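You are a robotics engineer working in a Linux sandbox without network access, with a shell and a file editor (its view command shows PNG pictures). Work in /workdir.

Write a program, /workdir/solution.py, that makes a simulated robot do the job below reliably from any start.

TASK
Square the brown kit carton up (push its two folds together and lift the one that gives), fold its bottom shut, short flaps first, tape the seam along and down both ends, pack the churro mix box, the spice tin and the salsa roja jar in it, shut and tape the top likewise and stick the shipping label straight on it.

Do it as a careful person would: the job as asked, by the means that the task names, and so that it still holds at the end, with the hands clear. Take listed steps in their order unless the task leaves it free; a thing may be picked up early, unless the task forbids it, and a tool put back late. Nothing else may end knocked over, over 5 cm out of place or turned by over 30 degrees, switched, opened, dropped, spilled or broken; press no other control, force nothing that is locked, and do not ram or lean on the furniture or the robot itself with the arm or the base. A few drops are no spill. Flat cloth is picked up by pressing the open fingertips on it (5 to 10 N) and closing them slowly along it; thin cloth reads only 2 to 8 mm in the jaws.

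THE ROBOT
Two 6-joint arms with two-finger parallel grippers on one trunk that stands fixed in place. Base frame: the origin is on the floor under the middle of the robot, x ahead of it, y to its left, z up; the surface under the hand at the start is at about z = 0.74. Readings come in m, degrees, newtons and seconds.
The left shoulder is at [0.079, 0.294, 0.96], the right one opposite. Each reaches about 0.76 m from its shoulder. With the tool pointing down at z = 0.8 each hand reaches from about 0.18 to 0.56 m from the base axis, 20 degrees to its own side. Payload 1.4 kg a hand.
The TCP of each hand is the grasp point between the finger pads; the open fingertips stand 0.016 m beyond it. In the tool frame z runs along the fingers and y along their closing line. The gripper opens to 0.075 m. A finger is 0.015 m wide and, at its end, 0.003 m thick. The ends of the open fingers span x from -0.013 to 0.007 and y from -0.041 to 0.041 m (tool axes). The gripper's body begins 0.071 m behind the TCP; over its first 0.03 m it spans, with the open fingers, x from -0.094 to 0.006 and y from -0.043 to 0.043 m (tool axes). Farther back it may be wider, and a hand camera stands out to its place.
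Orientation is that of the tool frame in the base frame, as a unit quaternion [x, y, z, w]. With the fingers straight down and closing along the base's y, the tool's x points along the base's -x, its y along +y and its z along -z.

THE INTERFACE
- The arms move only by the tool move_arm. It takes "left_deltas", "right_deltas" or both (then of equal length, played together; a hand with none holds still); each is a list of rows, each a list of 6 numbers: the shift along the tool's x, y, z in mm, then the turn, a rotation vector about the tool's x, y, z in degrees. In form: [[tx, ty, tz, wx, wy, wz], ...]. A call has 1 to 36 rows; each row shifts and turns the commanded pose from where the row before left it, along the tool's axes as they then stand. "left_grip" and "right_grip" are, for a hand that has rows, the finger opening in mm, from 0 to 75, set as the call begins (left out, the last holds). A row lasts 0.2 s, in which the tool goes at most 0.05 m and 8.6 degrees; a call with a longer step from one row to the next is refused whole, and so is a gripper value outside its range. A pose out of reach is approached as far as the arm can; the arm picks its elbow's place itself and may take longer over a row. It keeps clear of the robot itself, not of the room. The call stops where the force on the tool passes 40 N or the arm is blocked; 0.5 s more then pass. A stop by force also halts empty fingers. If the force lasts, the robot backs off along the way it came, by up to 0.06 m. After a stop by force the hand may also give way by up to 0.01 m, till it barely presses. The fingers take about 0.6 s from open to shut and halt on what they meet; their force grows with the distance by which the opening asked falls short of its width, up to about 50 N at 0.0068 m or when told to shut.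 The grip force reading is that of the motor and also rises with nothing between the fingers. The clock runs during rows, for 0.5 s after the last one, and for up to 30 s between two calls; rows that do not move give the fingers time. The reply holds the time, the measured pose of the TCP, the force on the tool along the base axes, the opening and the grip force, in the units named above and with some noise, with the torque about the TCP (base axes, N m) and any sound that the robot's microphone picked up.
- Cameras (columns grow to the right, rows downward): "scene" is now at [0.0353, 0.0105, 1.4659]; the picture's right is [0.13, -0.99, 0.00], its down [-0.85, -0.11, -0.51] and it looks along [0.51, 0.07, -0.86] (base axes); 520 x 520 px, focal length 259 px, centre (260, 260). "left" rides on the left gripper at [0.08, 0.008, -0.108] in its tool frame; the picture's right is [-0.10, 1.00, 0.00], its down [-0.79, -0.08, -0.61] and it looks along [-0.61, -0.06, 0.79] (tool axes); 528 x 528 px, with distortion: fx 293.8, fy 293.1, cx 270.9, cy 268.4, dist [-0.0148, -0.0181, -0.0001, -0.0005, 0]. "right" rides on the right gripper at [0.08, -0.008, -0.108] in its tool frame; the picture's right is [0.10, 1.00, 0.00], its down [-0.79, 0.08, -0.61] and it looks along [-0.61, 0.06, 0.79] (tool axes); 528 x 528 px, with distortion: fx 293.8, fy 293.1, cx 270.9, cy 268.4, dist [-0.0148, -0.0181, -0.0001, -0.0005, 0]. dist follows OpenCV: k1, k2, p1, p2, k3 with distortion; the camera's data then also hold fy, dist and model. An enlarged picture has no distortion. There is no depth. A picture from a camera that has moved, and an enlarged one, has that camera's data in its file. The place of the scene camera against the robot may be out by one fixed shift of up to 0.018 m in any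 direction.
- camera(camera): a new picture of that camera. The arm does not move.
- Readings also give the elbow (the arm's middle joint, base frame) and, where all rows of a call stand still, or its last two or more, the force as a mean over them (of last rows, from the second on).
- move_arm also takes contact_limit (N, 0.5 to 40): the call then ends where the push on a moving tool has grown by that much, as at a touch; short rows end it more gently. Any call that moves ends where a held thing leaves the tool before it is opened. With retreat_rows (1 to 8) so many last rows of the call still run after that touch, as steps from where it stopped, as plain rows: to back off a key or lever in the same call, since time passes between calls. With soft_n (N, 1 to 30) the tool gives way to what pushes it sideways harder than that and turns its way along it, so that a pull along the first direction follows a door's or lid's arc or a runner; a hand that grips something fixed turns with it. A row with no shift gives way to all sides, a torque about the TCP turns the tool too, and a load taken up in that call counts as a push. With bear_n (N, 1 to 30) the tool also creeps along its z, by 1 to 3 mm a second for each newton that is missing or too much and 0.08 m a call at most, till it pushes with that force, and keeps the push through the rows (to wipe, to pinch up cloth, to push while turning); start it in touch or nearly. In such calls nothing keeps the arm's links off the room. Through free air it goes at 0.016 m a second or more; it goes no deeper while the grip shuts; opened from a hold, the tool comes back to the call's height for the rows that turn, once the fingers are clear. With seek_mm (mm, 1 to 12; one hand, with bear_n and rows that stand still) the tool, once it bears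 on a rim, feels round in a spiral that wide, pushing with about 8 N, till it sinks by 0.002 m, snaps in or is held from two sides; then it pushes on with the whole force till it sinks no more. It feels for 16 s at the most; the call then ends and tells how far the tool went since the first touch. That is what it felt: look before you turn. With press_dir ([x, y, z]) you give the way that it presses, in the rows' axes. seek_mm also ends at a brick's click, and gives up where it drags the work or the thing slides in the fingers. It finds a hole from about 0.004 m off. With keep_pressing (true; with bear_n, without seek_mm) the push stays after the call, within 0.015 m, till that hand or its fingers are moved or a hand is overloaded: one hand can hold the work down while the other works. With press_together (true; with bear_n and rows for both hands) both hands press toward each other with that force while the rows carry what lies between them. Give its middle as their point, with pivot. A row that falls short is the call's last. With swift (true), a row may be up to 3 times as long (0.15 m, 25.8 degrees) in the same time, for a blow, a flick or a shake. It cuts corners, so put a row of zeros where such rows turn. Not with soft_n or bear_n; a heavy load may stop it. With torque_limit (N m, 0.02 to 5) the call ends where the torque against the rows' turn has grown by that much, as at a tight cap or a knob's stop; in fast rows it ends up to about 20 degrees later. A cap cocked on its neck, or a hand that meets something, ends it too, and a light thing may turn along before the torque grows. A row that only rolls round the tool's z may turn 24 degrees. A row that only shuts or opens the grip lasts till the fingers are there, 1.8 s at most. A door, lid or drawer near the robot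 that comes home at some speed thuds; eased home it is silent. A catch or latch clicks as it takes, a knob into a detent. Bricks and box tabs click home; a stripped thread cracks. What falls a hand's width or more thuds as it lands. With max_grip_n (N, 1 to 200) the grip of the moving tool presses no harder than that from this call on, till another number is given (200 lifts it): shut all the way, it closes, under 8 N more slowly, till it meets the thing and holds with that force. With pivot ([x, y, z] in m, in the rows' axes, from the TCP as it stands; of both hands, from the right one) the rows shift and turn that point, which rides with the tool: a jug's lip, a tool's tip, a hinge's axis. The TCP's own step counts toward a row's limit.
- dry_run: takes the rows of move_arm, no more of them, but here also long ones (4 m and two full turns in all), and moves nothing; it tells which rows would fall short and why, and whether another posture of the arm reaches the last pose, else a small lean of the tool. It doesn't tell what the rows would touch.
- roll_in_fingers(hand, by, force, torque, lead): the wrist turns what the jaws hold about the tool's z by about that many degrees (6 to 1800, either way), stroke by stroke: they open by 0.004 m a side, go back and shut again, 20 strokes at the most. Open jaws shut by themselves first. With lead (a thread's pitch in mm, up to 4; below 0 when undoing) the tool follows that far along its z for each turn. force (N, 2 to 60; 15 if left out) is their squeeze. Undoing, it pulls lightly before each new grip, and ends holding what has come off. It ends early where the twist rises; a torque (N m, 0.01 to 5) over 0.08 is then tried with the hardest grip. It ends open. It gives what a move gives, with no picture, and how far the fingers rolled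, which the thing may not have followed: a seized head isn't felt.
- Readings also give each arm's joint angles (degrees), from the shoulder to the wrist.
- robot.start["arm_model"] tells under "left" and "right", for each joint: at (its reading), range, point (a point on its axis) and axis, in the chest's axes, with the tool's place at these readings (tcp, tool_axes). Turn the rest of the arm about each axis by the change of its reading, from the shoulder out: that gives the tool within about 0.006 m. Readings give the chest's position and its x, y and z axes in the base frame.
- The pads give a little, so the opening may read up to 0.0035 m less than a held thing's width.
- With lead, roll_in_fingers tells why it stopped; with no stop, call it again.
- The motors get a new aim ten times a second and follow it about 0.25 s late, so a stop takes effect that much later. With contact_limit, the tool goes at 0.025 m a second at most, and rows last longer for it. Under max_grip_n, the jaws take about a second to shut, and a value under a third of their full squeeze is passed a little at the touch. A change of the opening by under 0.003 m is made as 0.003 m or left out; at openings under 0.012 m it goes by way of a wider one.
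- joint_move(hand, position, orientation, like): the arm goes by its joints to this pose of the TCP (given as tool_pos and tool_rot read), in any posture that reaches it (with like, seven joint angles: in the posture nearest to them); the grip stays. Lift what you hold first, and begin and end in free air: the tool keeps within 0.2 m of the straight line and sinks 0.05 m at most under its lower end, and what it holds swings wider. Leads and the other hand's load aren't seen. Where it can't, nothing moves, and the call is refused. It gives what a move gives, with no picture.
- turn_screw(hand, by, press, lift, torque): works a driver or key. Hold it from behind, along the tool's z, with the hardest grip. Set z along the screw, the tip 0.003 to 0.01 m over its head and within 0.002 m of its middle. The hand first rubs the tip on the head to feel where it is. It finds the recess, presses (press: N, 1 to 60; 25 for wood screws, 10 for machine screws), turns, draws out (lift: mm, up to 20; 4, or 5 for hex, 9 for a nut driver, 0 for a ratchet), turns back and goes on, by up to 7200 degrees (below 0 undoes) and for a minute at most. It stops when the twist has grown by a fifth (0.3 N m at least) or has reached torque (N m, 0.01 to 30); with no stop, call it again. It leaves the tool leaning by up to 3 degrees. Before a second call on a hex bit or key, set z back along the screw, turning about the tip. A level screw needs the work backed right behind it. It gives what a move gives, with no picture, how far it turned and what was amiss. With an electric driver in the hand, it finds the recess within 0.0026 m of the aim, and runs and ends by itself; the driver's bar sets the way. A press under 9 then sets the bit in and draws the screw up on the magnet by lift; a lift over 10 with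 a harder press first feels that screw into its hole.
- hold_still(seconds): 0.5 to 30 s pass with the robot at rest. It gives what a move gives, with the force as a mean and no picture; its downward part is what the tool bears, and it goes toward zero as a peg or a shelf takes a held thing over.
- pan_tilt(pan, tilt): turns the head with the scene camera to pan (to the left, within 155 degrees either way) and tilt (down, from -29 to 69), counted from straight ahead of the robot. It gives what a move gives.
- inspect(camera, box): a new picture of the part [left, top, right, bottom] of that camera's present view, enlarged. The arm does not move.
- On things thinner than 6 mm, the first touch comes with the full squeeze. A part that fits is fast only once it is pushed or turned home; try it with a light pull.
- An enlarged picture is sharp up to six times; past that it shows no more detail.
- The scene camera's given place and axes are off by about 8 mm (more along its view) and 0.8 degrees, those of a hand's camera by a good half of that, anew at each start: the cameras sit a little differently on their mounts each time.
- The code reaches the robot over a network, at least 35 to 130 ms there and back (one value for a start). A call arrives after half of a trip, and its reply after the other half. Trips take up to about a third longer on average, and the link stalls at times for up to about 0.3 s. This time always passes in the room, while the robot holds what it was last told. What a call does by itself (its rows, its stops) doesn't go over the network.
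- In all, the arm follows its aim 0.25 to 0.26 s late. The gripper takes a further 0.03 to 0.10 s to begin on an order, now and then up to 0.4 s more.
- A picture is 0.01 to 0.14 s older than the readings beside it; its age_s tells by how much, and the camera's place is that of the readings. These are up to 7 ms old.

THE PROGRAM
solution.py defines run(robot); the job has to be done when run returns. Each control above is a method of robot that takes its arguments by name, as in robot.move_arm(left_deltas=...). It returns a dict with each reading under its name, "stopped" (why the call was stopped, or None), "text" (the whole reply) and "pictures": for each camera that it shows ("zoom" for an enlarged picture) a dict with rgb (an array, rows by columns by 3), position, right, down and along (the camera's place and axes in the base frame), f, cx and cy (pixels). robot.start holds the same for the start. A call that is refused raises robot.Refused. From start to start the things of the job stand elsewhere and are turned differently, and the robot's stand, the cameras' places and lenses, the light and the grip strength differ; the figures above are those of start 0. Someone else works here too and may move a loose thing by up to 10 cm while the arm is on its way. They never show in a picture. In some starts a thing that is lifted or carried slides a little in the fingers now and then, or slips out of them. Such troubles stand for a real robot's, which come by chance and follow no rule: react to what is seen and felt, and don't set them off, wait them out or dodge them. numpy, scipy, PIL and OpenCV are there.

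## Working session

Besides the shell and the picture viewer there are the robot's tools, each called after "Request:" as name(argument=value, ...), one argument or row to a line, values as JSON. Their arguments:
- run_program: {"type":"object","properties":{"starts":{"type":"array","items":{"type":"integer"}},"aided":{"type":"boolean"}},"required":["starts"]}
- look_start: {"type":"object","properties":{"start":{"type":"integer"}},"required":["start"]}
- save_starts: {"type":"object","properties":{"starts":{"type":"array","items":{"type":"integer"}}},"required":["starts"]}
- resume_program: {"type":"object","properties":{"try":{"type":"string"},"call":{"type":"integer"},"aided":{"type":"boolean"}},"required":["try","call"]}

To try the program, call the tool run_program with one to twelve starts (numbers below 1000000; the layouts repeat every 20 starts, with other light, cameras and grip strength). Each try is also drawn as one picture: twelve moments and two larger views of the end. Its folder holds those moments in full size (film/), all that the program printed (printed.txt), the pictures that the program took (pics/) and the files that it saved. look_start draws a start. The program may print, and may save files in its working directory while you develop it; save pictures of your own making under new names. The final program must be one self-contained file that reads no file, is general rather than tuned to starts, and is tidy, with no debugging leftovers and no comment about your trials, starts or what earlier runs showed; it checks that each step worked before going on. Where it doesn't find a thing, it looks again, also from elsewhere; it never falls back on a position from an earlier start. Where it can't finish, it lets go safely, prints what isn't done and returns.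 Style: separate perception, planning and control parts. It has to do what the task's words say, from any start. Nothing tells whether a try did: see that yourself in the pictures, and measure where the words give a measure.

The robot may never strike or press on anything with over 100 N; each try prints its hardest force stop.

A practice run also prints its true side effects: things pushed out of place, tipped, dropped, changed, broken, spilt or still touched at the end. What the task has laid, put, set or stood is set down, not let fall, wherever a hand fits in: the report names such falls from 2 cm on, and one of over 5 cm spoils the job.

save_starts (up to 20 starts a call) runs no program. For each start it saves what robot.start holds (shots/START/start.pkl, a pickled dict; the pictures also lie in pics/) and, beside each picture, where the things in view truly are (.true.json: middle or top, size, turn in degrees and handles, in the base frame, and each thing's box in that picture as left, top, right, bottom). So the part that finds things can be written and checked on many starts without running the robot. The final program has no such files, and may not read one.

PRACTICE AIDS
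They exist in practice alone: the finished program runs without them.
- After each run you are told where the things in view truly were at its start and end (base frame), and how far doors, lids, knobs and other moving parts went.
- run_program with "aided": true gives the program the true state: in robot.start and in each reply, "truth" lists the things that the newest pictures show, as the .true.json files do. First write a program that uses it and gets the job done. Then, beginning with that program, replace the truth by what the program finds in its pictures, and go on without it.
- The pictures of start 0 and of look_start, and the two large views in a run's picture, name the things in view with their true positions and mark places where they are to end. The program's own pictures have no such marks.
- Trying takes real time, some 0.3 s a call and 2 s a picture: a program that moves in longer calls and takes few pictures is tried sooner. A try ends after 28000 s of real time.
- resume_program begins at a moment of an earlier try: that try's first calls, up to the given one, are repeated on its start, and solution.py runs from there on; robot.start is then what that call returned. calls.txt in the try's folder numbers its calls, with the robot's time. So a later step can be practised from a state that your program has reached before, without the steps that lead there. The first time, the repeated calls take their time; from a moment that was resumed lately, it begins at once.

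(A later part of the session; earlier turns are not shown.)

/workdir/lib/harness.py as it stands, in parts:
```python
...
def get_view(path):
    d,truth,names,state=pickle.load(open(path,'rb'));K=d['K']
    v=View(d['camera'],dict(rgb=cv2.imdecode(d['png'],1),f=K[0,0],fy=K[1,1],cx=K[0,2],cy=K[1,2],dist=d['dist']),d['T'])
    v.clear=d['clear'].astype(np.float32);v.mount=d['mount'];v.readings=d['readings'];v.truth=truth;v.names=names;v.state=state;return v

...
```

```bash
cd /workdir && cut -c1-190 runs/047_start16/log.txt | head -70; grep -n "" runs/047_start16/trace.txt | cut -d: -f2- | awk '$1>105' | cut -c1-200 | head -90
```

```text
[53 87s] [  0.46  -0.05 -95.  ] [  0.46   -0.165 -90.   ] 0.15938415291544042
[56 100s]  see lead/expect_carton 0.76 lying [443 -32 -97] c90 [0 0 0 0] err [-4 4 0] c89 [0 0 0 -0]
[64 110s]  see roll_up/lead 0.74 on its op [450 -38 -78] c93 [-0 1 1 3] err [-4 2 1] c86 [0 0 1 -0]
[64 110s] DONE 2 standing it bottom up
[67 116s]  confirm tape  True [485 -522 12] [-5 2 2]
[76 128s]  confirm tape  True [517 -512 61] [3 -7 2]
[78 131s]  see crease_short_flaps/expect_carton 0.80 on its op [450 -39 -78] c94 [-0 3 2 5] err [-3 2 1] c86 [0 0 1 -0]
[91 144s]  see fold_short_flaps/crease_short_flaps 0.68 on its op [449 -35 -80] c93 [44 43 -2 2] err [-4 2 0] c87 [-2 41 -2 41]
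[93 147s]  see overbend_short_flaps/expect_carton 0.70 on its op [449 -35 -80] c93 [44 43 -2 2] err [-4 2 0] c87 [-2 41 -2 41]
[104 164s]  see fold_short_flaps/overbend_short_flaps 0.81 on its op [449 -35 -79] c92 [88 89 -2 2] err [-4 3 1] c88 [-2 88 -2 88]
[107 169s]  see lead/expect_carton 0.71 on its op [449 -36 -80] c93 [37 82 -2 2] err [-4 2 0] c88 [-2 88 -2 88]
[115 178s]  see shift/lead 0.68 on its op [460 -160 -82] c91 [75 89 -2 3] err [-3 4 -0] c88 [-0 88 -2 88]
[117 181s]  see crease_far_flap/expect_carton 0.63 on its op [460 -161 -82] c92 [63 71 -3 4] err [-3 3 -0] c88 [-0 88 -2 88]
[131 197s]  see shut_long_flaps/crease_far_flap 0.64 on its op [454 -167 -86] c91 [46 92 18 3] err [1 3 -1] c87 [1 90 48 90]
[133 200s]  see shut_long_flaps/expect_carton 0.52 on its op [454 -167 -86] c91 [46 76 19 3] err [1 3 -1] c87 [1 90 48 90]
[144 212s]  confirm tape  True [521 -499 60] [7 6 1]
[148 216s]  see seal/tape 0.45 on its op [471 -171 -93] c90 [90 97 50 0] err [1 5 -0] c90 [22 88 47 95]
[148 216s] FAIL _run_code/whole/seal/tape the long flaps are not shut
[158 229s]  confirm tape  True [520 -498 60] [7 6 1]
[160 232s]  see whole/recover 0.68 on its op [469 -170 -93] c89 [79 90 51 15] err [-1 6 -0] c90 [12 88 47 88]
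[162 238s]  see shut_long_flaps/expect_carton 0.63 on its op [472 -172 -95] c89 [77 93 52 14] err [2 4 -2] c90 [12 88 47 88]
[173 251s]  confirm tape  True [520 -497 60] [7 7 1]
[177 255s]  see seal/tape 0.43 on its op [463 -160 -110] c91 [90 90 90 90] err [-2 4 0] c92 [90 90 47 90]
[179 263s] sight [] True at [164 1 -46] true [166 10 -46] box[2 -4 -0] F [-0 1 -0] e [1 -1 -0]
[180 264s] glide [ -0.185 112.      0.012] None at [137 1 -46] true [137 10 -48] box[2 -4 -0] F [-1 1 -1] e [1 -1 -0]
[181 265s] bear [ -0.185 112.   ] True at [125 6 -53] true [125 8 -42] box[2 -4 -0] F [-7 3 -3] e [10 8 -11]
[182 266s] bear [ -0.145 112.   ] True at [126 -11 -24] true [124 -9 -15] box[2 -4 -0] F [-5 -1 1] e [11 8 -11]
[183 269s] glide [ -0.098 100.      0.012] None at [107 -2 21] true [104 -0 31] box[2 -4 -0] F [-1 -0 0] e [11 8 -11]
[184 270s] bear [ -0.098 100.   ] False at [110 -12 15] true [104 -4 16] box[2 -4 -0] F [-1 1 -7] e [11 2 -1]
[185 272s] bear [-0.065 95.   ] False at [100 2 16] true [99 9 15] box[2 -4 -0] F [-5 -1 -8] e [11 2 -0]
[186 273s] bear [-0.02 92.  ] False at [94 2 16] true [100 7 16] box[2 -4 -0] F [-11 -10 -7] e [11 2 -1]
[189 280s] bear [ 0.02 68.  ] False at [-44 2 16] true [-36 13 16] box[7 6 3] F [-1 -1 -5] e [11 2 -1]
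[190 282s] bear [ 0.06 40.  ] False at [-73 -1 -16] true [-16 9 -18] box[24 51 4] F [-1 -1 -0] e [11 2 -1]
[190 282s] FAIL wrapd/bear/stroke/command a pose is out of the right arm's reach
  !stopped move_arm stopped in row 34 (right hand): the held thing left the tool; the commanded pose is now the measured one
[194 294s] FAIL recover/let_go/put/travel stopped in row 34 (right hand): the held thing left the tool; the commanded pose is now the measured one
[197 297s]  see whole/recover 0.48 on its op [465 -99 -108] c91 [90 90 50 50] err [-2 3 -1] c87 [47 88 37 89]
[200 297s]  confirm tape  found [632 -553 104] [-1 8 0]
[202 306s]  confirm tape  True [643 -559 104] [10 2 0]
[209 312s]  confirm tape  found [627 -555 103] [-1 8 1]
[211 315s]  confirm tape  True [638 -559 103] [10 4 1]
[218 322s]  confirm tape  found [624 -554 102] [-1 9 1]
[220 325s]  confirm tape  True [636 -559 102] [11 4 1]
  !stopped move_arm stopped in row 6 (right hand): the arm was blocked; the commanded pose is now the measured one
[224 332s] FAIL move_gun/carry/put/travel stopped in row 6 (right hand): the arm was blocked; the commanded pose is now the measured one
Traceback (most recent call last):
  File "/workdir/lib/core.py", line 1958, in travel
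    self.send(self.paced(commands, pace), openings, **({"swift": True} if pace > 1 else {}))
    ~~~~~~~~~^^^^^^^^^^^^^^^^^^^^^^^^^^^^^^^^^^^^^^^^^^^^^^^^^^^^^^^^^^^^^^^^^^^^^^^^^^^^^^^
  File "/workdir/lib/harness.py", line 65, in logged
    try: send(rig,commands,*a,**k)
         ~~~~^^^^^^^^^^^^^^^^^^^^^
  File "/workdir/lib/core.py", line 1874, in send
    raise Stopped(stop)
core.Stopped: stopped in row 6 (right hand): the arm was blocked; the commanded pose is now the measured one
[224 332s] end
106 169s shift/lead/travel L lag[-1 1 -1] F[4 3 2] w70 | [377 -51 866] -80 90 c88 [-2 88 -2 88]  
110 171s shift/lead/stroke L lag[-0 1 3] F[1 -0 2] w70 | [377 -51 866] -80 90 c88 [-2 88 -2 88]  
111 173s shift/lead/grip L lag[-0 -0 1] F[0 0 -0] w2 | [376 -51 866] -80 90 c87 [-0 88 -2 88]  
112 175s shift/lead/stroke L lag[-2 1 4] F[0 0 -0] w2 | [387 -175 867] -82 90 c88 [-0 88 -2 88]  
113 177s shift/lead/grip L lag[-1 0 3] F[-4 -2 -1] w70 | [387 -175 866] -82 90 c88 [-0 88 -2 88]  
114 178s shift/lead/stroke L lag[0 0 3] F[-6 -5 -3] w70 | [387 -175 866] -82 90 c88 [-0 88 -2 88]  
116 181s shut_long_flaps/crease_far_flap/travel L lag[1 -2 -1] F[1 1 -1] w60 R lag[1 0 1] F[1 7 1] w0 | [387 -175 866] -82 90 c88 [-0 88 -2 88]  
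120 183s shut_long_flaps/crease_far_flap/stroke L lag[0 -2 -2] F[7 5 1] w60 | [387 -175 866] -82 90 c88 [-0 88 -2 88]  
121 185s shut_long_flaps/crease_far_flap/grip L lag[-1 -3 -2] F[-1 -1 0] w2 | [383 -175 867] -83 90 c88 [-0 88 -1 88]  
122 187s crease_far_flap/fold/stroke R lag[-2 -10 -15] F[-1 1 -1] w0 L lag[-4 -0 -5] F[-1 -6 4] w2 | [382 -175 866] -85 88 c88 [3 88 30 88]  
123 188s crease_far_flap/fold/stroke R lag[1 0 -9] F[1 9 3] w0 L lag[-3 -7 -5] F[-2 -3 4] w3 | [377 -175 866] -85 86 c87 [6 88 37 88]  
124 189s crease_far_flap/fold/stroke R lag[3 11 -1] F[1 11 3] w0 L lag[-3 -14 -6] F[-1 -2 5] w2 | [370 -176 865] -86 86 c87 [7 88 41 88]  
125 190s crease_far_flap/fold/stroke R lag[5 23 7] F[1 9 6] w0 L lag[-4 -18 -7] F[4 -1 6] w2 | [364 -176 864] -86 87 c87 [7 89 46 88]  
126 191s crease_far_flap/fold/stroke R lag[6 30 16] F[-2 2 8] w0 L lag[-3 -20 -8] F[-4 -4 1] w2 | [361 -177 863] -86 89 c87 [5 89 53 88]  
127 193s shut_long_flaps/crease_far_flap/stroke L lag[-1 -11 -4] F[-1 -1 -0] w3 R lag[6 4 -5] F[-0 -1 14] w0 | [370 -177 866] -86 90 c87 [2 90 90 90]  
128 195s shut_long_flaps/crease_far_flap/stroke R lag[0 -1 0] F[-2 -6 -2] w0 | [376 -177 866] -85 90 c87 [1 90 48 90]  
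129 196s shut_long_flaps/crease_far_flap/grip L lag[0 -2 -1] F[-0 -1 -0] w60 | [376 -177 866] -85 90 c87 [1 90 48 90]  
130 197s shut_long_flaps/crease_far_flap/stroke L lag[-0 -2 5] F[-5 -3 -3] w60 | [376 -177 866] -85 90 c87 [1 90 48 90]  
132 200s seal/shut_long_flaps/travel L lag[-1 -1 -1] F[1 1 1] w60 R lag[1 -1 0] F[-0 6 1] w0 | [376 -177 866] -85 90 c87 [1 90 48 90]  
136 202s seal/shut_long_flaps/stroke L lag[0 0 4] F[1 -0 1] w60 R lag[2 2 -1] F[-0 6 1] w0 | [374 -177 866] -85 90 c87 [1 90 48 90]  
137 203s shut_long_flaps/fold/stroke L lag[-5 -3 -2] F[-4 -10 2] w60 R lag[1 -4 -0] F[1 10 2] w0 | [372 -174 866] -90 90 c91 [19 88 47 88]  
138 204s shut_long_flaps/fold/stroke L lag[-5 -6 2] F[-6 -10 3] w60 R lag[2 -1 -0] F[2 12 1] w0 | [373 -173 866] -92 90 c92 [28 88 47 89]  
139 205s shut_long_flaps/fold/stroke L lag[-4 -19 12] F[-5 -11 10] w58 R lag[3 2 -1] F[0 1 -0] w0 | [375 -173 866] -92 90 c92 [29 88 47 89]  
140 206s shut_long_flaps/fold/stroke L lag[-3 -34 4] F[-4 -11 11] w52 R lag[6 10 1] F[0 5 -1] w0 | [382 -173 866] -95 90 c92 [28 88 47 89]  
141 208s seal/shut_long_flaps/stroke L lag[-8 -40 -4] F[-3 -5 22] w43 R lag[4 2 1] F[0 -8 -1] w0 | [393 -172 866] -93 90 c90 [22 88 47 95]  
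142 209s seal/shut_long_flaps/stroke R lag[3 -1 0] F[1 -7 -1] w0 | [393 -172 866] -93 90 c90 [22 88 47 95]  
143 212s take_gun/take/travel R lag[3 1 3] F[1 2 1] w75 | [393 -172 866] -93 90 c90 [22 88 47 95]  
145 214s take_gun/take/stroke R lag[2 1 2] F[1 0 1] w75 | [393 -172 866] -93 90 c90 [22 88 47 95]  
146 215s take_gun/take/grip R lag[1 0 -2] F[-2 -2 0] w22 | [393 -172 866] -93 90 c90 [22 88 47 95]  
147 216s take_gun/take/stroke R lag[0 -0 -3] F[6 10 -6] w22 | [393 -172 866] -93 90 c90 [22 88 47 95]  
149 220s let_go/back_off/stroke L lag[3 1 9] F[3 2 2] w42 R lag[-1 -0 0] F[2 4 -4] w22 | [394 -173 866] -94 90 c90 [20 88 47 94]  
150 221s let_go/back_off/stroke L lag[-0 0 -1] F[6 7 2] w42 R lag[-1 -1 -4] F[-0 -0 -5] w22 | [393 -172 866] -93 90 c90 [12 88 47 88]  
151 222s let_go/back_off/stroke L lag[-0 -0 -2] F[-2 -5 -4] w42 | [393 -172 866] -93 90 c90 [12 88 47 88]  
152 224s let_go/back_off/stroke L lag[0 -1 -3] F[0 -1 -0] w42 | [393 -172 866] -93 90 c90 [12 88 47 88]  
153 225s let_go/put/travel R lag[-1 0 4] F[4 9 -4] w22 | [393 -172 866] -93 90 c90 [12 88 47 88]  
154 226s let_go/put/stroke R lag[-0 2 4] F[3 8 -4] w22 | [393 -172 866] -93 90 c90 [12 88 47 88]  
155 227s let_go/put/stroke R lag[-1 1 1] F[-3 -9 1] w22 | [393 -172 866] -93 90 c90 [12 88 47 88]  
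156 228s let_go/put/grip R lag[0 -1 -1] F[-0 -2 -0] w75 | [393 -172 866] -93 90 c90 [12 88 47 88]  
157 229s let_go/put/stroke R lag[1 -2 -4] F[-1 -1 -1] w75 | [393 -172 866] -93 90 c90 [12 88 47 88]  
159 232s let_go/rest/travel L lag[-2 1 0] F[0 0 -1] w42 R lag[2 -1 -2] F[1 1 -1] w75 | [393 -172 866] -93 90 c90 [12 88 47 88]  
161 238s seal/shut_long_flaps/travel L lag[-2 -1 4] F[-3 -3 -2] w60 R lag[1 -1 2] F[1 5 1] w0 | [393 -172 866] -93 90 c90 [12 88 47 88]  
165 240s seal/shut_long_flaps/stroke L lag[-0 -0 3] F[-0 -0 -0] w60 R lag[1 2 -1] F[1 8 0] w0 | [380 -168 866] -95 90 c90 [12 88 47 88]  
166 242s shut_long_flaps/fold/stroke L lag[-12 6 -7] F[-3 -7 2] w61 R lag[0 -9 -1] F[1 -5 0] w0 | [385 -138 866] -110 90 c92 [28 88 47 89]  
167 243s shut_long_flaps/fold/stroke L lag[-10 2 -0] F[-5 -7 2] w60 R lag[1 -5 1] F[2 10 1] w0 | [388 -140 866] -110 90 c92 [28 88 47 89]  
168 244s shut_long_flaps/fold/stroke L lag[-8 -7 7] F[-0 -2 7] w58 R lag[2 -1 0] F[-0 -3 0] w0 | [391 -140 866] -110 90 c92 [38 88 47 89]  
169 245s shut_long_flaps/fold/stroke L lag[-3 -3 0] F[-5 -9 5] w52 R lag[2 -0 0] F[1 -1 -1] w0 | [392 -139 866] -110 90 c92 [72 89 47 89]  
170 247s seal/shut_long_flaps/stroke L lag[-4 -8 -2] F[-1 0 18] w41 R lag[0 -1 2] F[-0 -3 0] w0 | [393 -138 866] -110 90 c92 [90 90 47 90]  
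171 248s seal/shut_long_flaps/stroke R lag[0 -1 0] F[1 -1 -0] w0 | [393 -138 866] -110 90 c92 [90 90 47 90]  
172 251s take_gun/take/travel R lag[0 0 0] F[-3 -9 -1] w75 | [393 -138 866] -110 90 c92 [90 90 47 90]  
174 253s take_gun/take/stroke R lag[1 1 2] F[1 0 1] w75 | [393 -138 866] -110 90 c92 [90 90 47 90]  
175 254s take_gun/take/grip R lag[0 1 -1] F[-1 -2 0] w22 | [393 -138 866] -110 90 c92 [90 90 47 90]  
176 255s take_gun/take/stroke R lag[-2 0 -3] F[-1 -3 -6] w22 | [393 -138 866] -110 90 c92 [90 90 47 90]  
178 263s seal/tape/travel R lag[2 0 3] F[1 4 -2] w22 | [393 -138 866] -110 90 c92 [90 90 47 90]  
180 264s wrapd/glide/stroke R lag[-1 1 2] F[-1 1 -7] w22 | [393 -138 866] -110 90 c92 [90 90 47 90]  
181 265s wrapd/bear/stroke R lag[-9 -2 6] F[5 -3 -2] w22 | [393 -138 866] -110 90 c92 [90 90 47 90] heard: rip 
182 266s wrapd/bear/stroke R lag[-0 -11 -16] F[5 1 -8] w22 | [393 -138 866] -110 90 c92 [90 90 47 90] heard: rip 
183 269s wrapd/glide/stroke R lag[10 -2 -7] F[1 -1 -10] w22 | [393 -138 866] -110 90 c92 [90 90 47 90]  
184 270s wrapd/bear/stroke R lag[13 -6 -11] F[-0 -0 4] w22 | [393 -138 866] -110 90 c92 [90 90 47 90]  
185 272s wrapd/bear/stroke R lag[35 2 -0] F[6 -2 7] w22 | [393 -138 866] -110 90 c92 [90 90 34 90]  
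186 273s wrapd/bear/stroke R lag[74 2 1] F[11 -1 8] w22 | [393 -138 866] -110 90 c92 [90 90 34 91]  
187 275s tape/lift_left/stroke L lag[1 1 10] F[0 -1 -1] w42 | [397 -131 866] -107 90 c92 [90 90 35 90] heard: snap 
188 278s lift_left/rest/travel L lag[-2 2 3] F[-3 2 2] w42 | [397 -131 866] -107 90 c92 [90 90 35 90]  
189 280s wrapd/bear/stroke R lag[-24 2 0] F[4 -1 -0] w22 | [397 -131 866] -107 90 c92 [90 90 28 90]  
190 282s wrapd/bear/stroke R lag[-13 -1 -32] F[9 -3 -5] w22 | [413 -88 866] -106 90 c87 [50 89 32 93]  
191 283s let_go/back_off/stroke L lag[0 1 1] F[4 -1 -3] w42 R lag[1 0 2] F[-4 2 -4] w22 | [414 -87 866] -107 90 c87 [50 89 32 91]  
192 284s let_go/back_off/stroke R lag[2 1 -7] F[4 -2 -6] w22 | [417 -86 866] -108 90 c87 [49 89 32 89]  
193 285s let_go/back_off/stroke R lag[1 1 -8] F[3 -2 -6] w22 | [418 -86 867] -108 90 c87 [47 89 32 89]  
194 294s let_go/put/travel R lag[0 0 0] F[1 -1 -1] w0 | [394 -79 866] -107 90 c87 [47 88 37 89]  stopped in row 34 (right hand): the held thing left the tool; the commanded pose is now the measured on
195 295s let_go/back_off/stroke L lag[-0 -0 1] F[4 -1 -3] w42 R lag[0 0 -0] F[0 -1 0] w0 | [394 -79 866] -107 90 c87 [47 88 37 89]  
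196 297s let_go/rest/travel R lag[-0 1 -1] F[1 4 2] w0 | [394 -79 866] -107 90 c87 [47 88 37 89]  
201 306s carry/take/travel R lag[-1 -1 2] F[-0 -9 0] w75 | [394 -79 866] -107 90 c87 [47 88 37 89]  
203 308s carry/take/stroke R lag[-3 -9 -13] F[0 3 -2] w75 | [394 -79 866] -107 90 c87 [47 88 37 89]  
204 309s carry/take/grip R lag[-1 -2 -9] F[-0 4 -1] w75 | [394 -79 866] -107 90 c87 [47 88 37 89]  
205 310s carry/take/stroke R lag[2 6 6] F[-0 3 -1] w75 | [394 -79 866] -107 90 c87 [47 88 37 89]  
206 312s find/rest/travel R lag[-1 -2 -5] F[1 1 0] w75 | [394 -79 866] -107 90 c87 [47 88 37 89]  
210 315s carry/take/travel R lag[-1 -1 2] F[-0 -10 0] w75 | [394 -79 866] -107 90 c87 [47 88 37 89]  
212 317s carry/take/stroke R lag[-2 -8 -11] F[-0 2 1] w75 | [394 -79 866] -107 90 c87 [47 88 37 89]  
213 318s carry/take/grip R lag[-0 4 5] F[-0 7 2] w75 | [394 -79 866] -107 90 c87 [47 88 37 89]  
214 319s carry/take/stroke R lag[1 2 -1] F[0 -1 -2] w75 | [394 -79 866] -107 90 c87 [47 88 37 89]  
215 322s find/rest/travel R lag[2 1 -0] F[2 3 2] w75 | [394 -79 866] -107 90 c87 [47 88 37 89]  
219 325s carry/take/travel R lag[-2 -2 1] F[-0 -11 -0] w75 | [394 -79 866] -107 90 c87 [47 88 37 89]  
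221 327s carry/take/stroke R lag[-0 3 3] F[1 10 -1] w75 | [394 -79 866] -107 90 c87 [47 88 37 89]  
222 328s carry/take/grip R lag[2 5 9] F[1 -1 1] w22 | [394 -79 866] -107 90 c87 [47 88 37 89]  
223 329s carry/take/stroke R lag[-2 -5 -9] F[-1 -2 -5] w22 | [394 -79 866] -107 90 c87 [47 88 37 89]  
224 332s carry/put/travel R lag[0 0 0] F[0 -5 -4] w22 | [394 -79 866] -107 90 c87 [47 88 37 89]  stopped in row 6 (right hand): the arm was blocked; the commanded pose is now the measured one
```

```bash
cd /workdir && ls runs/047_start16/ runs/047_start16/film runs/047_start16/pics | head -120 | tr '\n' ' '; cat dev/vw.py; python dev/vw.py 047:16:134 047:16:135 047:16:148 047:16:177
```

```text
runs/047_start16/: calls.txt ck_2.pkl ck_x.pkl film film.png log.txt pics printed.txt solution.py trace.txt view_056.pkl view_057.pkl view_058.pkl view_064.pkl view_067.pkl view_076.pkl view_078.pkl view_079.pkl view_080.pkl view_091.pkl view_093.pkl view_094.pkl view_095.pkl view_104.pkl view_107.pkl view_108.pkl view_109.pkl view_115.pkl view_117.pkl view_118.pkl view_119.pkl view_131.pkl view_133.pkl view_134.pkl view_135.pkl view_144.pkl view_148.pkl view_158.pkl view_160.pkl view_162.pkl view_163.pkl view_164.pkl view_173.pkl view_177.pkl view_179.pkl view_197.pkl view_198.pkl view_199.pkl view_200.pkl view_202.pkl view_207.pkl view_208.pkl view_209.pkl view_211.pkl view_216.pkl view_217.pkl view_218.pkl view_220.pkl  runs/047_start16/film: 00_87s.png 01_100s.png 02_114s.png 03_135s.png 04_151s.png 05_171s.png 06_193s.png 07_215s.png 08_239s.png 09_282s.png 10_313s.png 11_332s.png  runs/047_start16/pics: 065_zoom.json 065_zoom.png 070_zoom.json 070_zoom.png 071_left.json 071_left.png 072_right.json 072_right.png 079_zoom.json 079_zoom.png 083_right.json 083_right.png 094_right.json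 094_right.png 096_zoom.json 096_zoom.png 097_left.json 097_left.png 098_right.json 098_right.png 111_zoom.json 111_zoom.png 113_zoom.json 113_zoom.png 114_left.json 114_left.png 115_right.json 115_right.png 126_zoom.json 126_zoom.png 129_zoom.json 129_zoom.png 130_left.json 130_left.png 131_right.json 131_right.png 138_zoom.json 138_zoom.png 141_zoom.json 141_zoom.png 142_left.json 142_left.png 143_right.json 143_right.png 156_zoom.json """python dev/vw.py RUN START n n n ... -> m.png"""
import sys;sys.path.insert(0,'/workdir/lib')
from harness import *
ims=[]
for a in sys.argv[1:]:
    r,s,n=a.split(':');v=get_view(f'/workdir/runs/{int(r):03d}_start{s}/view_{int(n):03d}.pkl');im=cv2.resize(v.rgb[...,::-1],(440,440));cv2.putText(im,a,(4,16),0,.5,(0,255,255),1);ims.append(im)
c=min(len(ims),3 if len(ims)!=4 else 2)
while len(ims)%c: ims.append(ims[0]*0)
cv2.imwrite('/workdir/m.png',np.vstack([np.hstack(ims[i:i+c]) for i in range(0,len(ims),c)]))
```

View /workdir/m.png

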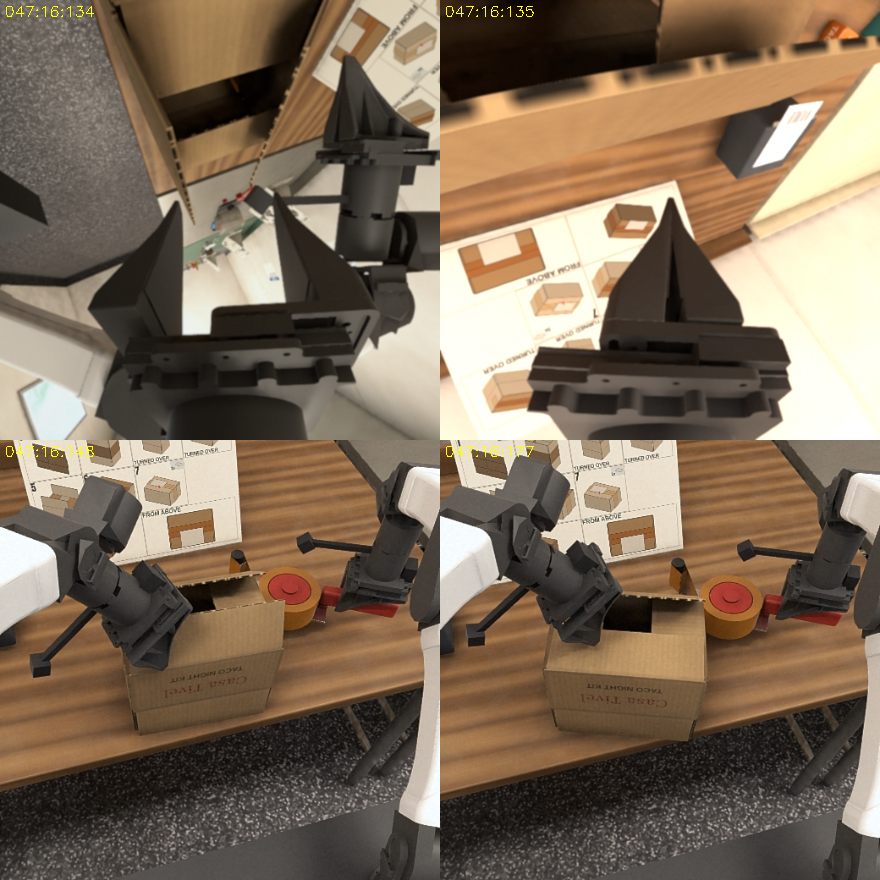

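```bash
cd /workdir && grep -E "fold/stroke|shut_long|crease_far" runs/046_start16/trace.txt | awk '$1>105' | cut -c1-190 | head -24; echo; grep -E "overbend" runs/047_start16/trace.txt | cut -c1-190; echo; ls runs/031_start42/ | tr '\n' ' '; grep -E "^(8[3-9]|9[0-9]|10[0-2]) " runs/031_start42/trace.txt | cut -c1-200
```

```text
116 182s seal/shut_long_flaps/travel L lag[0 -3 -2] F[2 1 -0] w60 R lag[-0 -0 2] F[1 3 2] w0 | [386 -176 866] -83 90 c87 [-0 89 -1 88]  
120 184s seal/shut_long_flaps/stroke L lag[1 -4 -3] F[1 1 2] w60 | [386 -176 866] -83 90 c87 [-0 89 -1 88]  
121 186s seal/shut_long_flaps/grip L lag[0 -2 -2] F[1 1 0] w2 | [383 -176 866] -83 90 c87 [-0 89 -1 87]  
122 188s shut_long_flaps/fold/stroke R lag[-1 -9 -14] F[1 7 2] w0 L lag[-3 -1 -5] F[-5 -8 0] w3 | [381 -176 866] -85 89 c88 [1 89 29 87]  
123 188s shut_long_flaps/fold/stroke R lag[1 1 -9] F[1 9 3] w0 L lag[-2 -8 -4] F[4 -1 7] w3 | [375 -177 866] -86 88 c87 [4 89 38 87]  
124 190s shut_long_flaps/fold/stroke R lag[3 11 1] F[1 8 4] w0 L lag[-2 -14 -5] F[-5 -7 2] w2 | [367 -177 866] -86 89 c87 [4 89 44 87]  
125 191s shut_long_flaps/fold/stroke R lag[4 23 18] F[2 6 8] w0 L lag[-2 -15 -5] F[-1 -1 4] w2 | [366 -177 866] -86 90 c87 [3 89 50 87]  
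126 192s seal/shut_long_flaps/stroke L lag[-1 -10 -2] F[8 4 3] w2 R lag[9 10 -7] F[0 2 19] w0 | [370 -177 866] -86 90 c87 [1 90 90 90]  
127 193s seal/shut_long_flaps/grip L lag[-1 -4 -2] F[1 1 0] w60 | [371 -177 866] -86 90 c87 [1 90 90 90]  
128 196s shut_long_flaps/fold/stroke L lag[-17 19 -9] F[-4 -4 -1] w60 R lag[7 -45 -53] F[-1 5 9] w0 | [404 -168 866] -104 90 c92 [-8 113 73 89]  
129 196s shut_long_flaps/fold/stroke L lag[-14 5 -11] F[-7 -5 -1] w60 R lag[12 -41 -54] F[-1 0 12] w0 | [407 -169 866] -104 90 c92 [-7 114 73 89]  
130 197s shut_long_flaps/fold/stroke L lag[-12 -5 -11] F[2 -1 1] w60 R lag[14 -38 -55] F[-2 -1 11] w0 | [409 -170 866] -104 90 c92 [-7 114 72 89]  
131 198s shut_long_flaps/fold/stroke L lag[-11 -12 -11] F[-0 -3 2] w50 R lag[16 -34 -55] F[-3 -2 9] w0 | [412 -171 866] -104 90 c92 [-5 114 71 89]  
132 199s shut_long_flaps/fold/stroke L lag[-9 -15 1] F[-5 -7 3] w37 R lag[18 -29 -54] F[-2 3 10] w0 | [415 -171 866] -105 90 c92 [-4 114 70 89]  
133 201s seal/shut_long_flaps/stroke L lag[-7 -14 -10] F[-1 -3 16] w36 R lag[-1 -0 -4] F[-0 -2 -1] w0 | [414 -180 866] -105 90 c90 [1 86 50 113]  

92 147s fold_short_flaps/overbend_short_flaps/travel L lag[-1 -0 3] F[-3 -4 -4] w0 R lag[-0 1 -0] F[0 7 4] w0 | [377 -51 866] -80 90 c87 [-2 41 -2 41]  
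96 149s fold_short_flaps/overbend_short_flaps/stroke L lag[-2 -0 2] F[-6 -7 -1] w0 R lag[0 0 1] F[-1 3 4] w0 | [377 -51 866] -80 90 c87 [-2 56 -2 54]  
97 150s fold_short_flaps/overbend_short_flaps/stroke L lag[1 0 -0] F[-5 -4 1] w0 R lag[-2 1 -0] F[0 -6 2] w0 | [377 -51 866] -80 90 c87 [-2 84 -2 84]  
98 151s fold_short_flaps/overbend_short_flaps/stroke L lag[-2 1 -1] F[-0 -2 3] w0 R lag[2 2 -2] F[-2 -1 5] w0 | [377 -51 866] -80 90 c88 [-2 108 -2 106]  
99 152s fold_short_flaps/overbend_short_flaps/stroke L lag[-9 1 -4] F[3 3 2] w0 R lag[7 1 -0] F[-2 1 4] w0 | [377 -51 866] -80 90 c88 [-2 129 -2 132]  
100 153s fold_short_flaps/overbend_short_flaps/stroke L lag[-5 -1 1] F[6 4 3] w0 R lag[6 2 2] F[-2 -4 2] w0 | [377 -51 866] -80 90 c88 [-2 147 -2 145]  
101 154s fold_short_flaps/overbend_short_flaps/stroke L lag[-4 -1 0] F[0 -2 2] w0 R lag[5 2 1] F[-1 0 2] w0 | [377 -51 866] -80 90 c88 [-2 147 -2 145]  
103 164s fold_short_flaps/overbend_short_flaps/stroke L lag[0 0 1] F[-4 -5 -4] w0 R lag[1 -1 -1] F[0 -4 -3] w0 | [377 -51 866] -80 90 c88 [-2 88 -2 88]  

calls.txt ck_alone.pkl ck_gun.pkl ck_held.pkl ck_shifted.pkl film.png log.txt printed.txt snap_109h.png snap_111.png snap_113.png snap_118.png snap_123.png snap_128.png snap_134.png snap_142.png snap_144.png snap_146h.png snap_149.png snap_150h.png snap_152.png snap_153h.png snap_156.png snap_157h.png snap_159.png snap_160h.png snap_162.png snap_163h.png snap_165.png snap_166h.png snap_168.png snap_169h.png snap_171.png snap_172h.png snap_174.png snap_175h.png snap_177.png snap_178h.png solution.py trace.txt 83 145s body/turn/travel L lag[-2 1 2] F[0 -1 1] w60 R lag[0 -2 -4] F[1 -1 2] w0 | [340 -103 866] -98 90 c92 [-1 92 -1 94]  
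84 147s body/turn/stroke L lag[2 -0 2] F[-7 1 -2] w60 R lag[-1 -3 -1] F[8 3 -3] w0 | [340 -101 867] -98 90 c88 [-1 92 -1 94]  
85 148s body/turn/stroke L lag[2 0 3] F[-6 -1 2] w60 R lag[1 1 2] F[6 0 1] w0 | [351 -118 868] -88 91 c88 [-1 92 -1 94]  
86 150s body/turn/stroke L lag[2 1 -3] F[1 2 -1] w60 R lag[-1 0 0] F[1 3 -2] w0 | [350 -118 866] -88 90 c87 [-1 92 -1 94]  
88 154s body/shut_long_flaps/travel L lag[-1 -3 1] F[1 1 2] w60 R lag[-0 -3 3] F[0 7 2] w0 | [350 -118 866] -88 90 c87 [-1 92 -1 94]  
89 155s body/shut_long_flaps/stroke L lag[1 -2 0] F[3 1 2] w60 | [350 -118 866] -88 90 c87 [-1 92 -1 94]  
90 156s body/shut_long_flaps/grip L lag[1 -2 -0] F[1 2 1] w3 | [354 -118 866] -88 90 c87 [-0 92 -1 94]  
91 158s shut_long_flaps/fold/stroke R lag[4 -7 -10] F[0 12 2] w0 L lag[-2 2 -2] F[-2 -8 2] w3 | [355 -118 866] -89 89 c87 [1 92 26 94]  
92 159s shut_long_flaps/fold/stroke R lag[4 7 -3] F[1 11 4] w0 L lag[-1 -5 -3] F[-2 -5 5] w3 | [348 -118 866] -89 89 c87 [3 92 29 94]  
93 160s shut_long_flaps/fold/stroke R lag[5 13 1] F[0 8 7] w0 L lag[-1 -8 -3] F[0 -1 6] w3 | [344 -118 866] -89 90 c87 [2 92 46 94]  
94 161s shut_long_flaps/fold/stroke R lag[5 10 -4] F[-0 3 5] w0 L lag[-1 -9 -3] F[2 0 5] w3 | [344 -118 866] -89 90 c87 [2 92 86 94]  
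95 162s body/shut_long_flaps/stroke L lag[0 -9 -2] F[-2 -2 0] w3 R lag[7 8 -10] F[-1 -1 8] w0 | [344 -118 866] -89 90 c87 [2 92 90 94]  
96 163s body/shut_long_flaps/grip L lag[2 -2 -1] F[0 0 0] w60 | [344 -118 866] -89 90 c87 [1 92 90 94]  
97 166s shut_long_flaps/fold/stroke L lag[-6 -5 -10] F[2 -3 4] w61 R lag[7 7 -10] F[-2 6 10] w0 | [351 -111 866] -95 90 c88 [11 92 90 94]  
98 167s shut_long_flaps/fold/stroke L lag[-5 -16 -6] F[-2 -8 6] w61 R lag[7 8 -10] F[-1 3 9] w0 | [353 -111 866] -95 90 c88 [15 92 90 94]  
99 168s shut_long_flaps/fold/stroke L lag[-3 -11 -6] F[-1 -8 6] w60 R lag[7 8 -10] F[-1 6 11] w0 | [354 -111 866] -95 90 c88 [48 92 90 94]  
100 168s shut_long_flaps/fold/stroke L lag[-2 -10 -12] F[0 -5 6] w50 R lag[7 7 -10] F[0 4 11] w0 | [353 -110 866] -95 90 c88 [82 92 90 94]  
101 170s shut_long_flaps/fold/stroke L lag[-3 -11 -1] F[-2 -4 8] w36 R lag[7 7 -10] F[-0 1 11] w0 | [352 -110 866] -95 90 c88 [90 92 90 94]  
102 171s body/shut_long_flaps/stroke L lag[-3 -13 -4] F[0 -0 17] w36 R lag[-1 -0 -3] F[-1 4 0] w0 | [353 -110 866] -96 90 c88 [90 92 90 94]  
```

```bash
cd /workdir && python - <<'E'
import sys;sys.path.insert(0,'lib')
from harness import *
v=get_view('runs/047_start16/view_133.pkl')
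for k,t in v.truth.items():
    if 'carton' in k: print(k,{a:b for a,b in t.items() if a not in('name','box')})
E
cat src/10_arm.py | sed -n 1,115p
```

```text
brown kit carton {'centre': [0.376, -0.177, 0.866], 'size': [0.22, 0.101, 0.004], 'yaw': -85.0, 'tilt': 90, 'foot_top_z': [0.816, 0.917]}
brown kit carton inside {'top': [0.453, -0.17, 0.911], 'size': [0.208, 0.138], 'yaw': -85.0}
brown kit carton front bottom flap {'centre': [0.377, -0.177, 0.955], 'handles': [[0.374, -0.142, 0.985]], 'moves': 'turns', 'axis': [-0.09, 1.0, 0.0], 'pivot': [0.376, -0.177, 0.917], 'now': 0.8, 'shut_open': [90.0, 0.0]}
brown kit carton left bottom flap {'centre': [0.445, -0.1, 0.913], 'handles': [[0.47, -0.129, 0.913]], 'moves': 'turns', 'axis': [1.0, 0.05, 0.0], 'pivot': [0.443, -0.062, 0.913], 'now': 90.1, 'shut_open': [90.0, 0.0]}
brown kit carton back bottom flap {'centre': [0.502, -0.172, 0.943], 'handles': [[0.483, -0.21, 0.963]], 'moves': 'turns', 'axis': [0.09, -1.0, 0.0], 'pivot': [0.53, -0.169, 0.917], 'now': 47.7, 'shut_open': [90.0, 0.0]}
brown kit carton left wall {'centre': [0.443, -0.062, 0.866], 'moves': 'turns', 'axis': [0.0, 0.0, 1.0], 'pivot': [0.518, -0.06, 0.866], 'now': 87.4, 'shut_open': [90.0, 0.0]}
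brown kit carton back wall {'centre': [0.53, -0.169, 0.866], 'moves': 'turns', 'axis': [0.0, 0.0, 1.0], 'pivot': [0.538, -0.279, 0.866], 'now': 92.6, 'shut_open': [90.0, 0.0]}
brown kit carton left top flap {'centre': [0.443, -0.063, 0.782], 'handles': [[0.443, -0.063, 0.752]], 'moves': 'turns', 'axis': [-1.0, -0.05, 0.0], 'pivot': [0.443, -0.062, 0.82], 'now': 1.2, 'shut_open': [90.0, 0.0]}
brown kit carton front top flap {'centre': [0.379, -0.177, 0.778], 'handles': [[0.381, -0.177, 0.748]], 'moves': 'turns', 'axis': [0.09, -1.0, 0.0], 'pivot': [0.376, -0.177, 0.816], 'now': 4.1, 'shut_open': [90.0, 0.0]}
brown kit carton back top flap {'centre': [0.529, -0.17, 0.778], 'handles': [[0.528, -0.17, 0.748]], 'moves': 'turns', 'axis': [-0.09, 1.0, 0.0], 'pivot': [0.53, -0.169, 0.816], 'now': 1.5, 'shut_open': [90.0, 0.0]}
brown kit carton right bottom flap {'centre': [0.461, -0.247, 0.913], 'handles': [[0.436, -0.218, 0.913]], 'moves': 'turns', 'axis': [-1.0, -0.05, 0.0], 'pivot': [0.463, -0.285, 0.913], 'now': 90.0, 'shut_open': [90.0, 0.0]}
brown kit carton right wall {'centre': [0.464, -0.285, 0.866], 'moves': 'turns', 'axis': [0.0, 0.0, 1.0], 'pivot': [0.388, -0.287, 0.866], 'now': 87.4, 'shut_open': [90.0, 0.0]}
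brown kit carton right top flap {'centre': [0.463, -0.285, 0.782], 'handles': [[0.463, -0.285, 0.752]], 'moves': 'turns', 'axis': [1.0, 0.05, 0.0], 'pivot': [0.463, -0.285, 0.82], 'now': 0.0, 'shut_open': [90.0, 0.0]}
carton leaflet {'centre': [0.889, -0.175, 0.873], 'size': [0.42, 0.193, 0.265], 'yaw': -90.0, 'tilt': 0, 'foot_top_z': [0.74, 1.005]}


# ======================================================================================
# The arms: kinematics and shape
# ======================================================================================

HANDS = LEFT, RIGHT = "left", "right"
SIDE = {LEFT: 1, RIGHT: -1}
OTHER = {LEFT: RIGHT, RIGHT: LEFT}
LIMITS = np.array([[-148, 173], [-88, 118], [2, 175], [-88, 88], [2, 178], [-118, 118.]])
STIFFNESS = np.array([80, 80, 80, 10, 10, 10.])  # of the joints, N m / rad
UPPER_ARM, FOREARM, FOREARM_RISE, WRIST, HAND, HAND_OFFSET = .264, .245, .06, .074, .1663, .044
OPEN = .075


def chain(hand, q):
    """Tool pose, joint places and joint axes for joint angles of shape (..., 6)."""
    s = SIDE[hand]
    q1, q2, q3, q4, q5, q6 = np.moveaxis(np.radians(q), -1, 0)[..., None]
    out = np.cos(q1) * X - s * np.sin(q1) * Y
    across = np.cos(q1) * Y + s * np.sin(q1) * X
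    base = np.array([.06, .3 * s, .96]) + 0 * out
    shoulder = base + .02 * out
    elbow = shoulder + UPPER_ARM * (np.sin(q2) * out + np.cos(q2) * Z)
    c, d = np.sin(q2 + q3), -np.cos(q2 + q3)
    cuff = elbow + FOREARM * (c * out - d * Z) + FOREARM_RISE * (d * out + c * Z)
    c, d = np.sin(q2 + q3 + q4), -np.cos(q2 + q3 + q4)
    ahead, under = c * out - d * Z, -d * out - c * Z
    wrist = cuff + WRIST * ahead
    z = ahead * np.sin(q5) - s * across * np.cos(q5)
    x = under * np.cos(q6) - s * np.cross(z, under) * np.sin(q6)
    T = np.zeros(out.shape[:-1] + (4, 4))
    T[..., :3, :] = np.stack([x, np.cross(z, x), z, wrist + HAND * z + HAND_OFFSET * x], -1)
    T[..., 3, 3] = 1
    places = np.stack([base, shoulder, elbow, cuff, wrist, wrist], -2)
    axes = np.stack([-s * Z + 0 * out, across, across, across, -s * under, -s * z], -2)
    return T, places, axes


def forward(hand, q):
    return chain(hand, q)[0]


def inverse(hand, T):
    """Joint angles for tool poses (..., 4, 4) and their margin to the limits (negative: out of reach)."""
    s = SIDE[hand]
    T = np.asarray(T)
    x, z = T[..., :3, 0], T[..., :3, 2]
    w = T[..., :3, 3] - HAND * z - HAND_OFFSET * x - [.06, .3 * s, .96]
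    out = unit(w * [1, 1, 0])
    across = np.cross(Z, out)
    pitch = np.arctan2(-z[..., 2], (z * out).sum(-1))
    pitch = np.where(pitch < -1.75, pitch + 2 * np.pi, pitch)
    r = (w * out).sum(-1) - .02 - WRIST * np.cos(pitch)
    h = w[..., 2] + WRIST * np.sin(pitch)
    a, b, d = UPPER_ARM, np.hypot(FOREARM, FOREARM_RISE), np.hypot(r, h)
    bend = np.arccos(np.clip((d * d - a * a - b * b) / (2 * a * b), -1, 1))
    q2 = np.arctan2(r, h) - np.arctan2(b * np.sin(bend), a + b * np.cos(bend))
    q3 = bend + np.arctan2(FOREARM_RISE, FOREARM)
    under = -np.sin(pitch)[..., None] * out - np.cos(pitch)[..., None] * Z
    q = np.degrees(np.stack([
        -s * np.arctan2(out[..., 1], out[..., 0]), q2, q3, pitch - q2 - q3 + np.pi / 2,
        np.pi / 2 + s * np.arcsin(np.clip((z * across).sum(-1), -1, 1)),
        -s * np.arctan2((x * np.cross(z, under)).sum(-1), (x * under).sum(-1))], -1))
    margin = np.minimum(q - LIMITS[:, 0], LIMITS[:, 1] - q).min(-1)
    return q, np.minimum(margin, np.degrees(bend) - 12 - 1000 * np.maximum(d - a - b, 0))


def jacobian(hand, q, local):
    """How a point of the tool moves with the joints (3 x 6, per radian)."""
    T, places, axes = chain(hand, q)
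    return np.cross(axes, apply(T, local) - places).T


def give(hand, q, local, force):
    """The angles by which the soft joints yield when a point of the tool exerts a force."""
    return np.degrees(jacobian(hand, q, local).T @ force / STIFFNESS)


def compliance(hand, q, local):
    """How far a point of the tool gives way to a force (3 x 3, m / N)."""
    J = jacobian(hand, q, local)
    return J / STIFFNESS @ J.T


def fingertip(width=0., finger=0):
    """The end of one finger (1 or -1), or the middle between both (0), in the tool frame."""
    return np.array([-.002, finger * (width / 2 + .0015), .016])


def finger_edges(width):
    """Points along the edges of both fingers, in the tool frame."""
    return np.array([(x, f * (width / 2 + y), .016 - back) for back in np.arange(0, .066, .002) for f in (-1, 1)
                     for x in (.005, -.008 - 1.3 * back) for y in (0, .003 + .3 * back)])


def hand_balls(width):
    """The hand as balls (x, y, z, radius) in the tool frame."""
    slices = [(.013, .003, (.002, -.005)), (.002, .005, (0, -.01, -.021)),
              (-.012, .007, (-.002, -.014, -.026, -.037)), (-.028, .0105, (-.005, -.022, -.039, -.055)),
              (-.048, .015, (-.01, -.033, -.056, -.079))]
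    balls = [(x, f * (width / 2 + r - .001), z, r) for z, r, xs in slices for x in xs for f in (-1, 1)]
    balls += [(x, y, -.085, .021) for x in (-.075, -.044, -.013) for y in (-.024, .024)]
    balls += [(x, 0, -.064, .016) for x in (-.078, -.044, -.01)] + [(-.044, 0, z, .035) for z in (-.12, -.145, -.17)]
    return np.array(balls + [(.08, 0, -.115, .019)] + [(x, 0, -.12, .011) for x in (.01, .031, .052)])


def arm_balls(hand, q, tool_balls):
    """Middles (..., n, 3) and radii (n) of the balls of an arm and of what rides on its tool."""
    T, places, axes = chain(hand, q)
    riding = np.einsum("...ij,nj->...ni", T[..., :3, :3], tool_balls[:, :3]) + T[..., None, :3, 3]
    links = [(1, t) for t in (0, .25, .5, .75)] + [(2, t) for t in (0, .2, .4, .6, .8)] + [(3, 0), (3, .5)]
    fixed = np.stack([places[..., k, :] * (1 - t) + places[..., k + 1, :] * t for k, t in links], -2)
    motor = np.stack([places[..., 4, :] + SIDE[hand] * out * axes[..., 4, :] for out in (.04, .072)], -2)
    return np.concatenate([riding, fixed, motor], -2), np.r_[tool_balls[:, 3], [.05] * 9, .042, .04, .038, .038]
```

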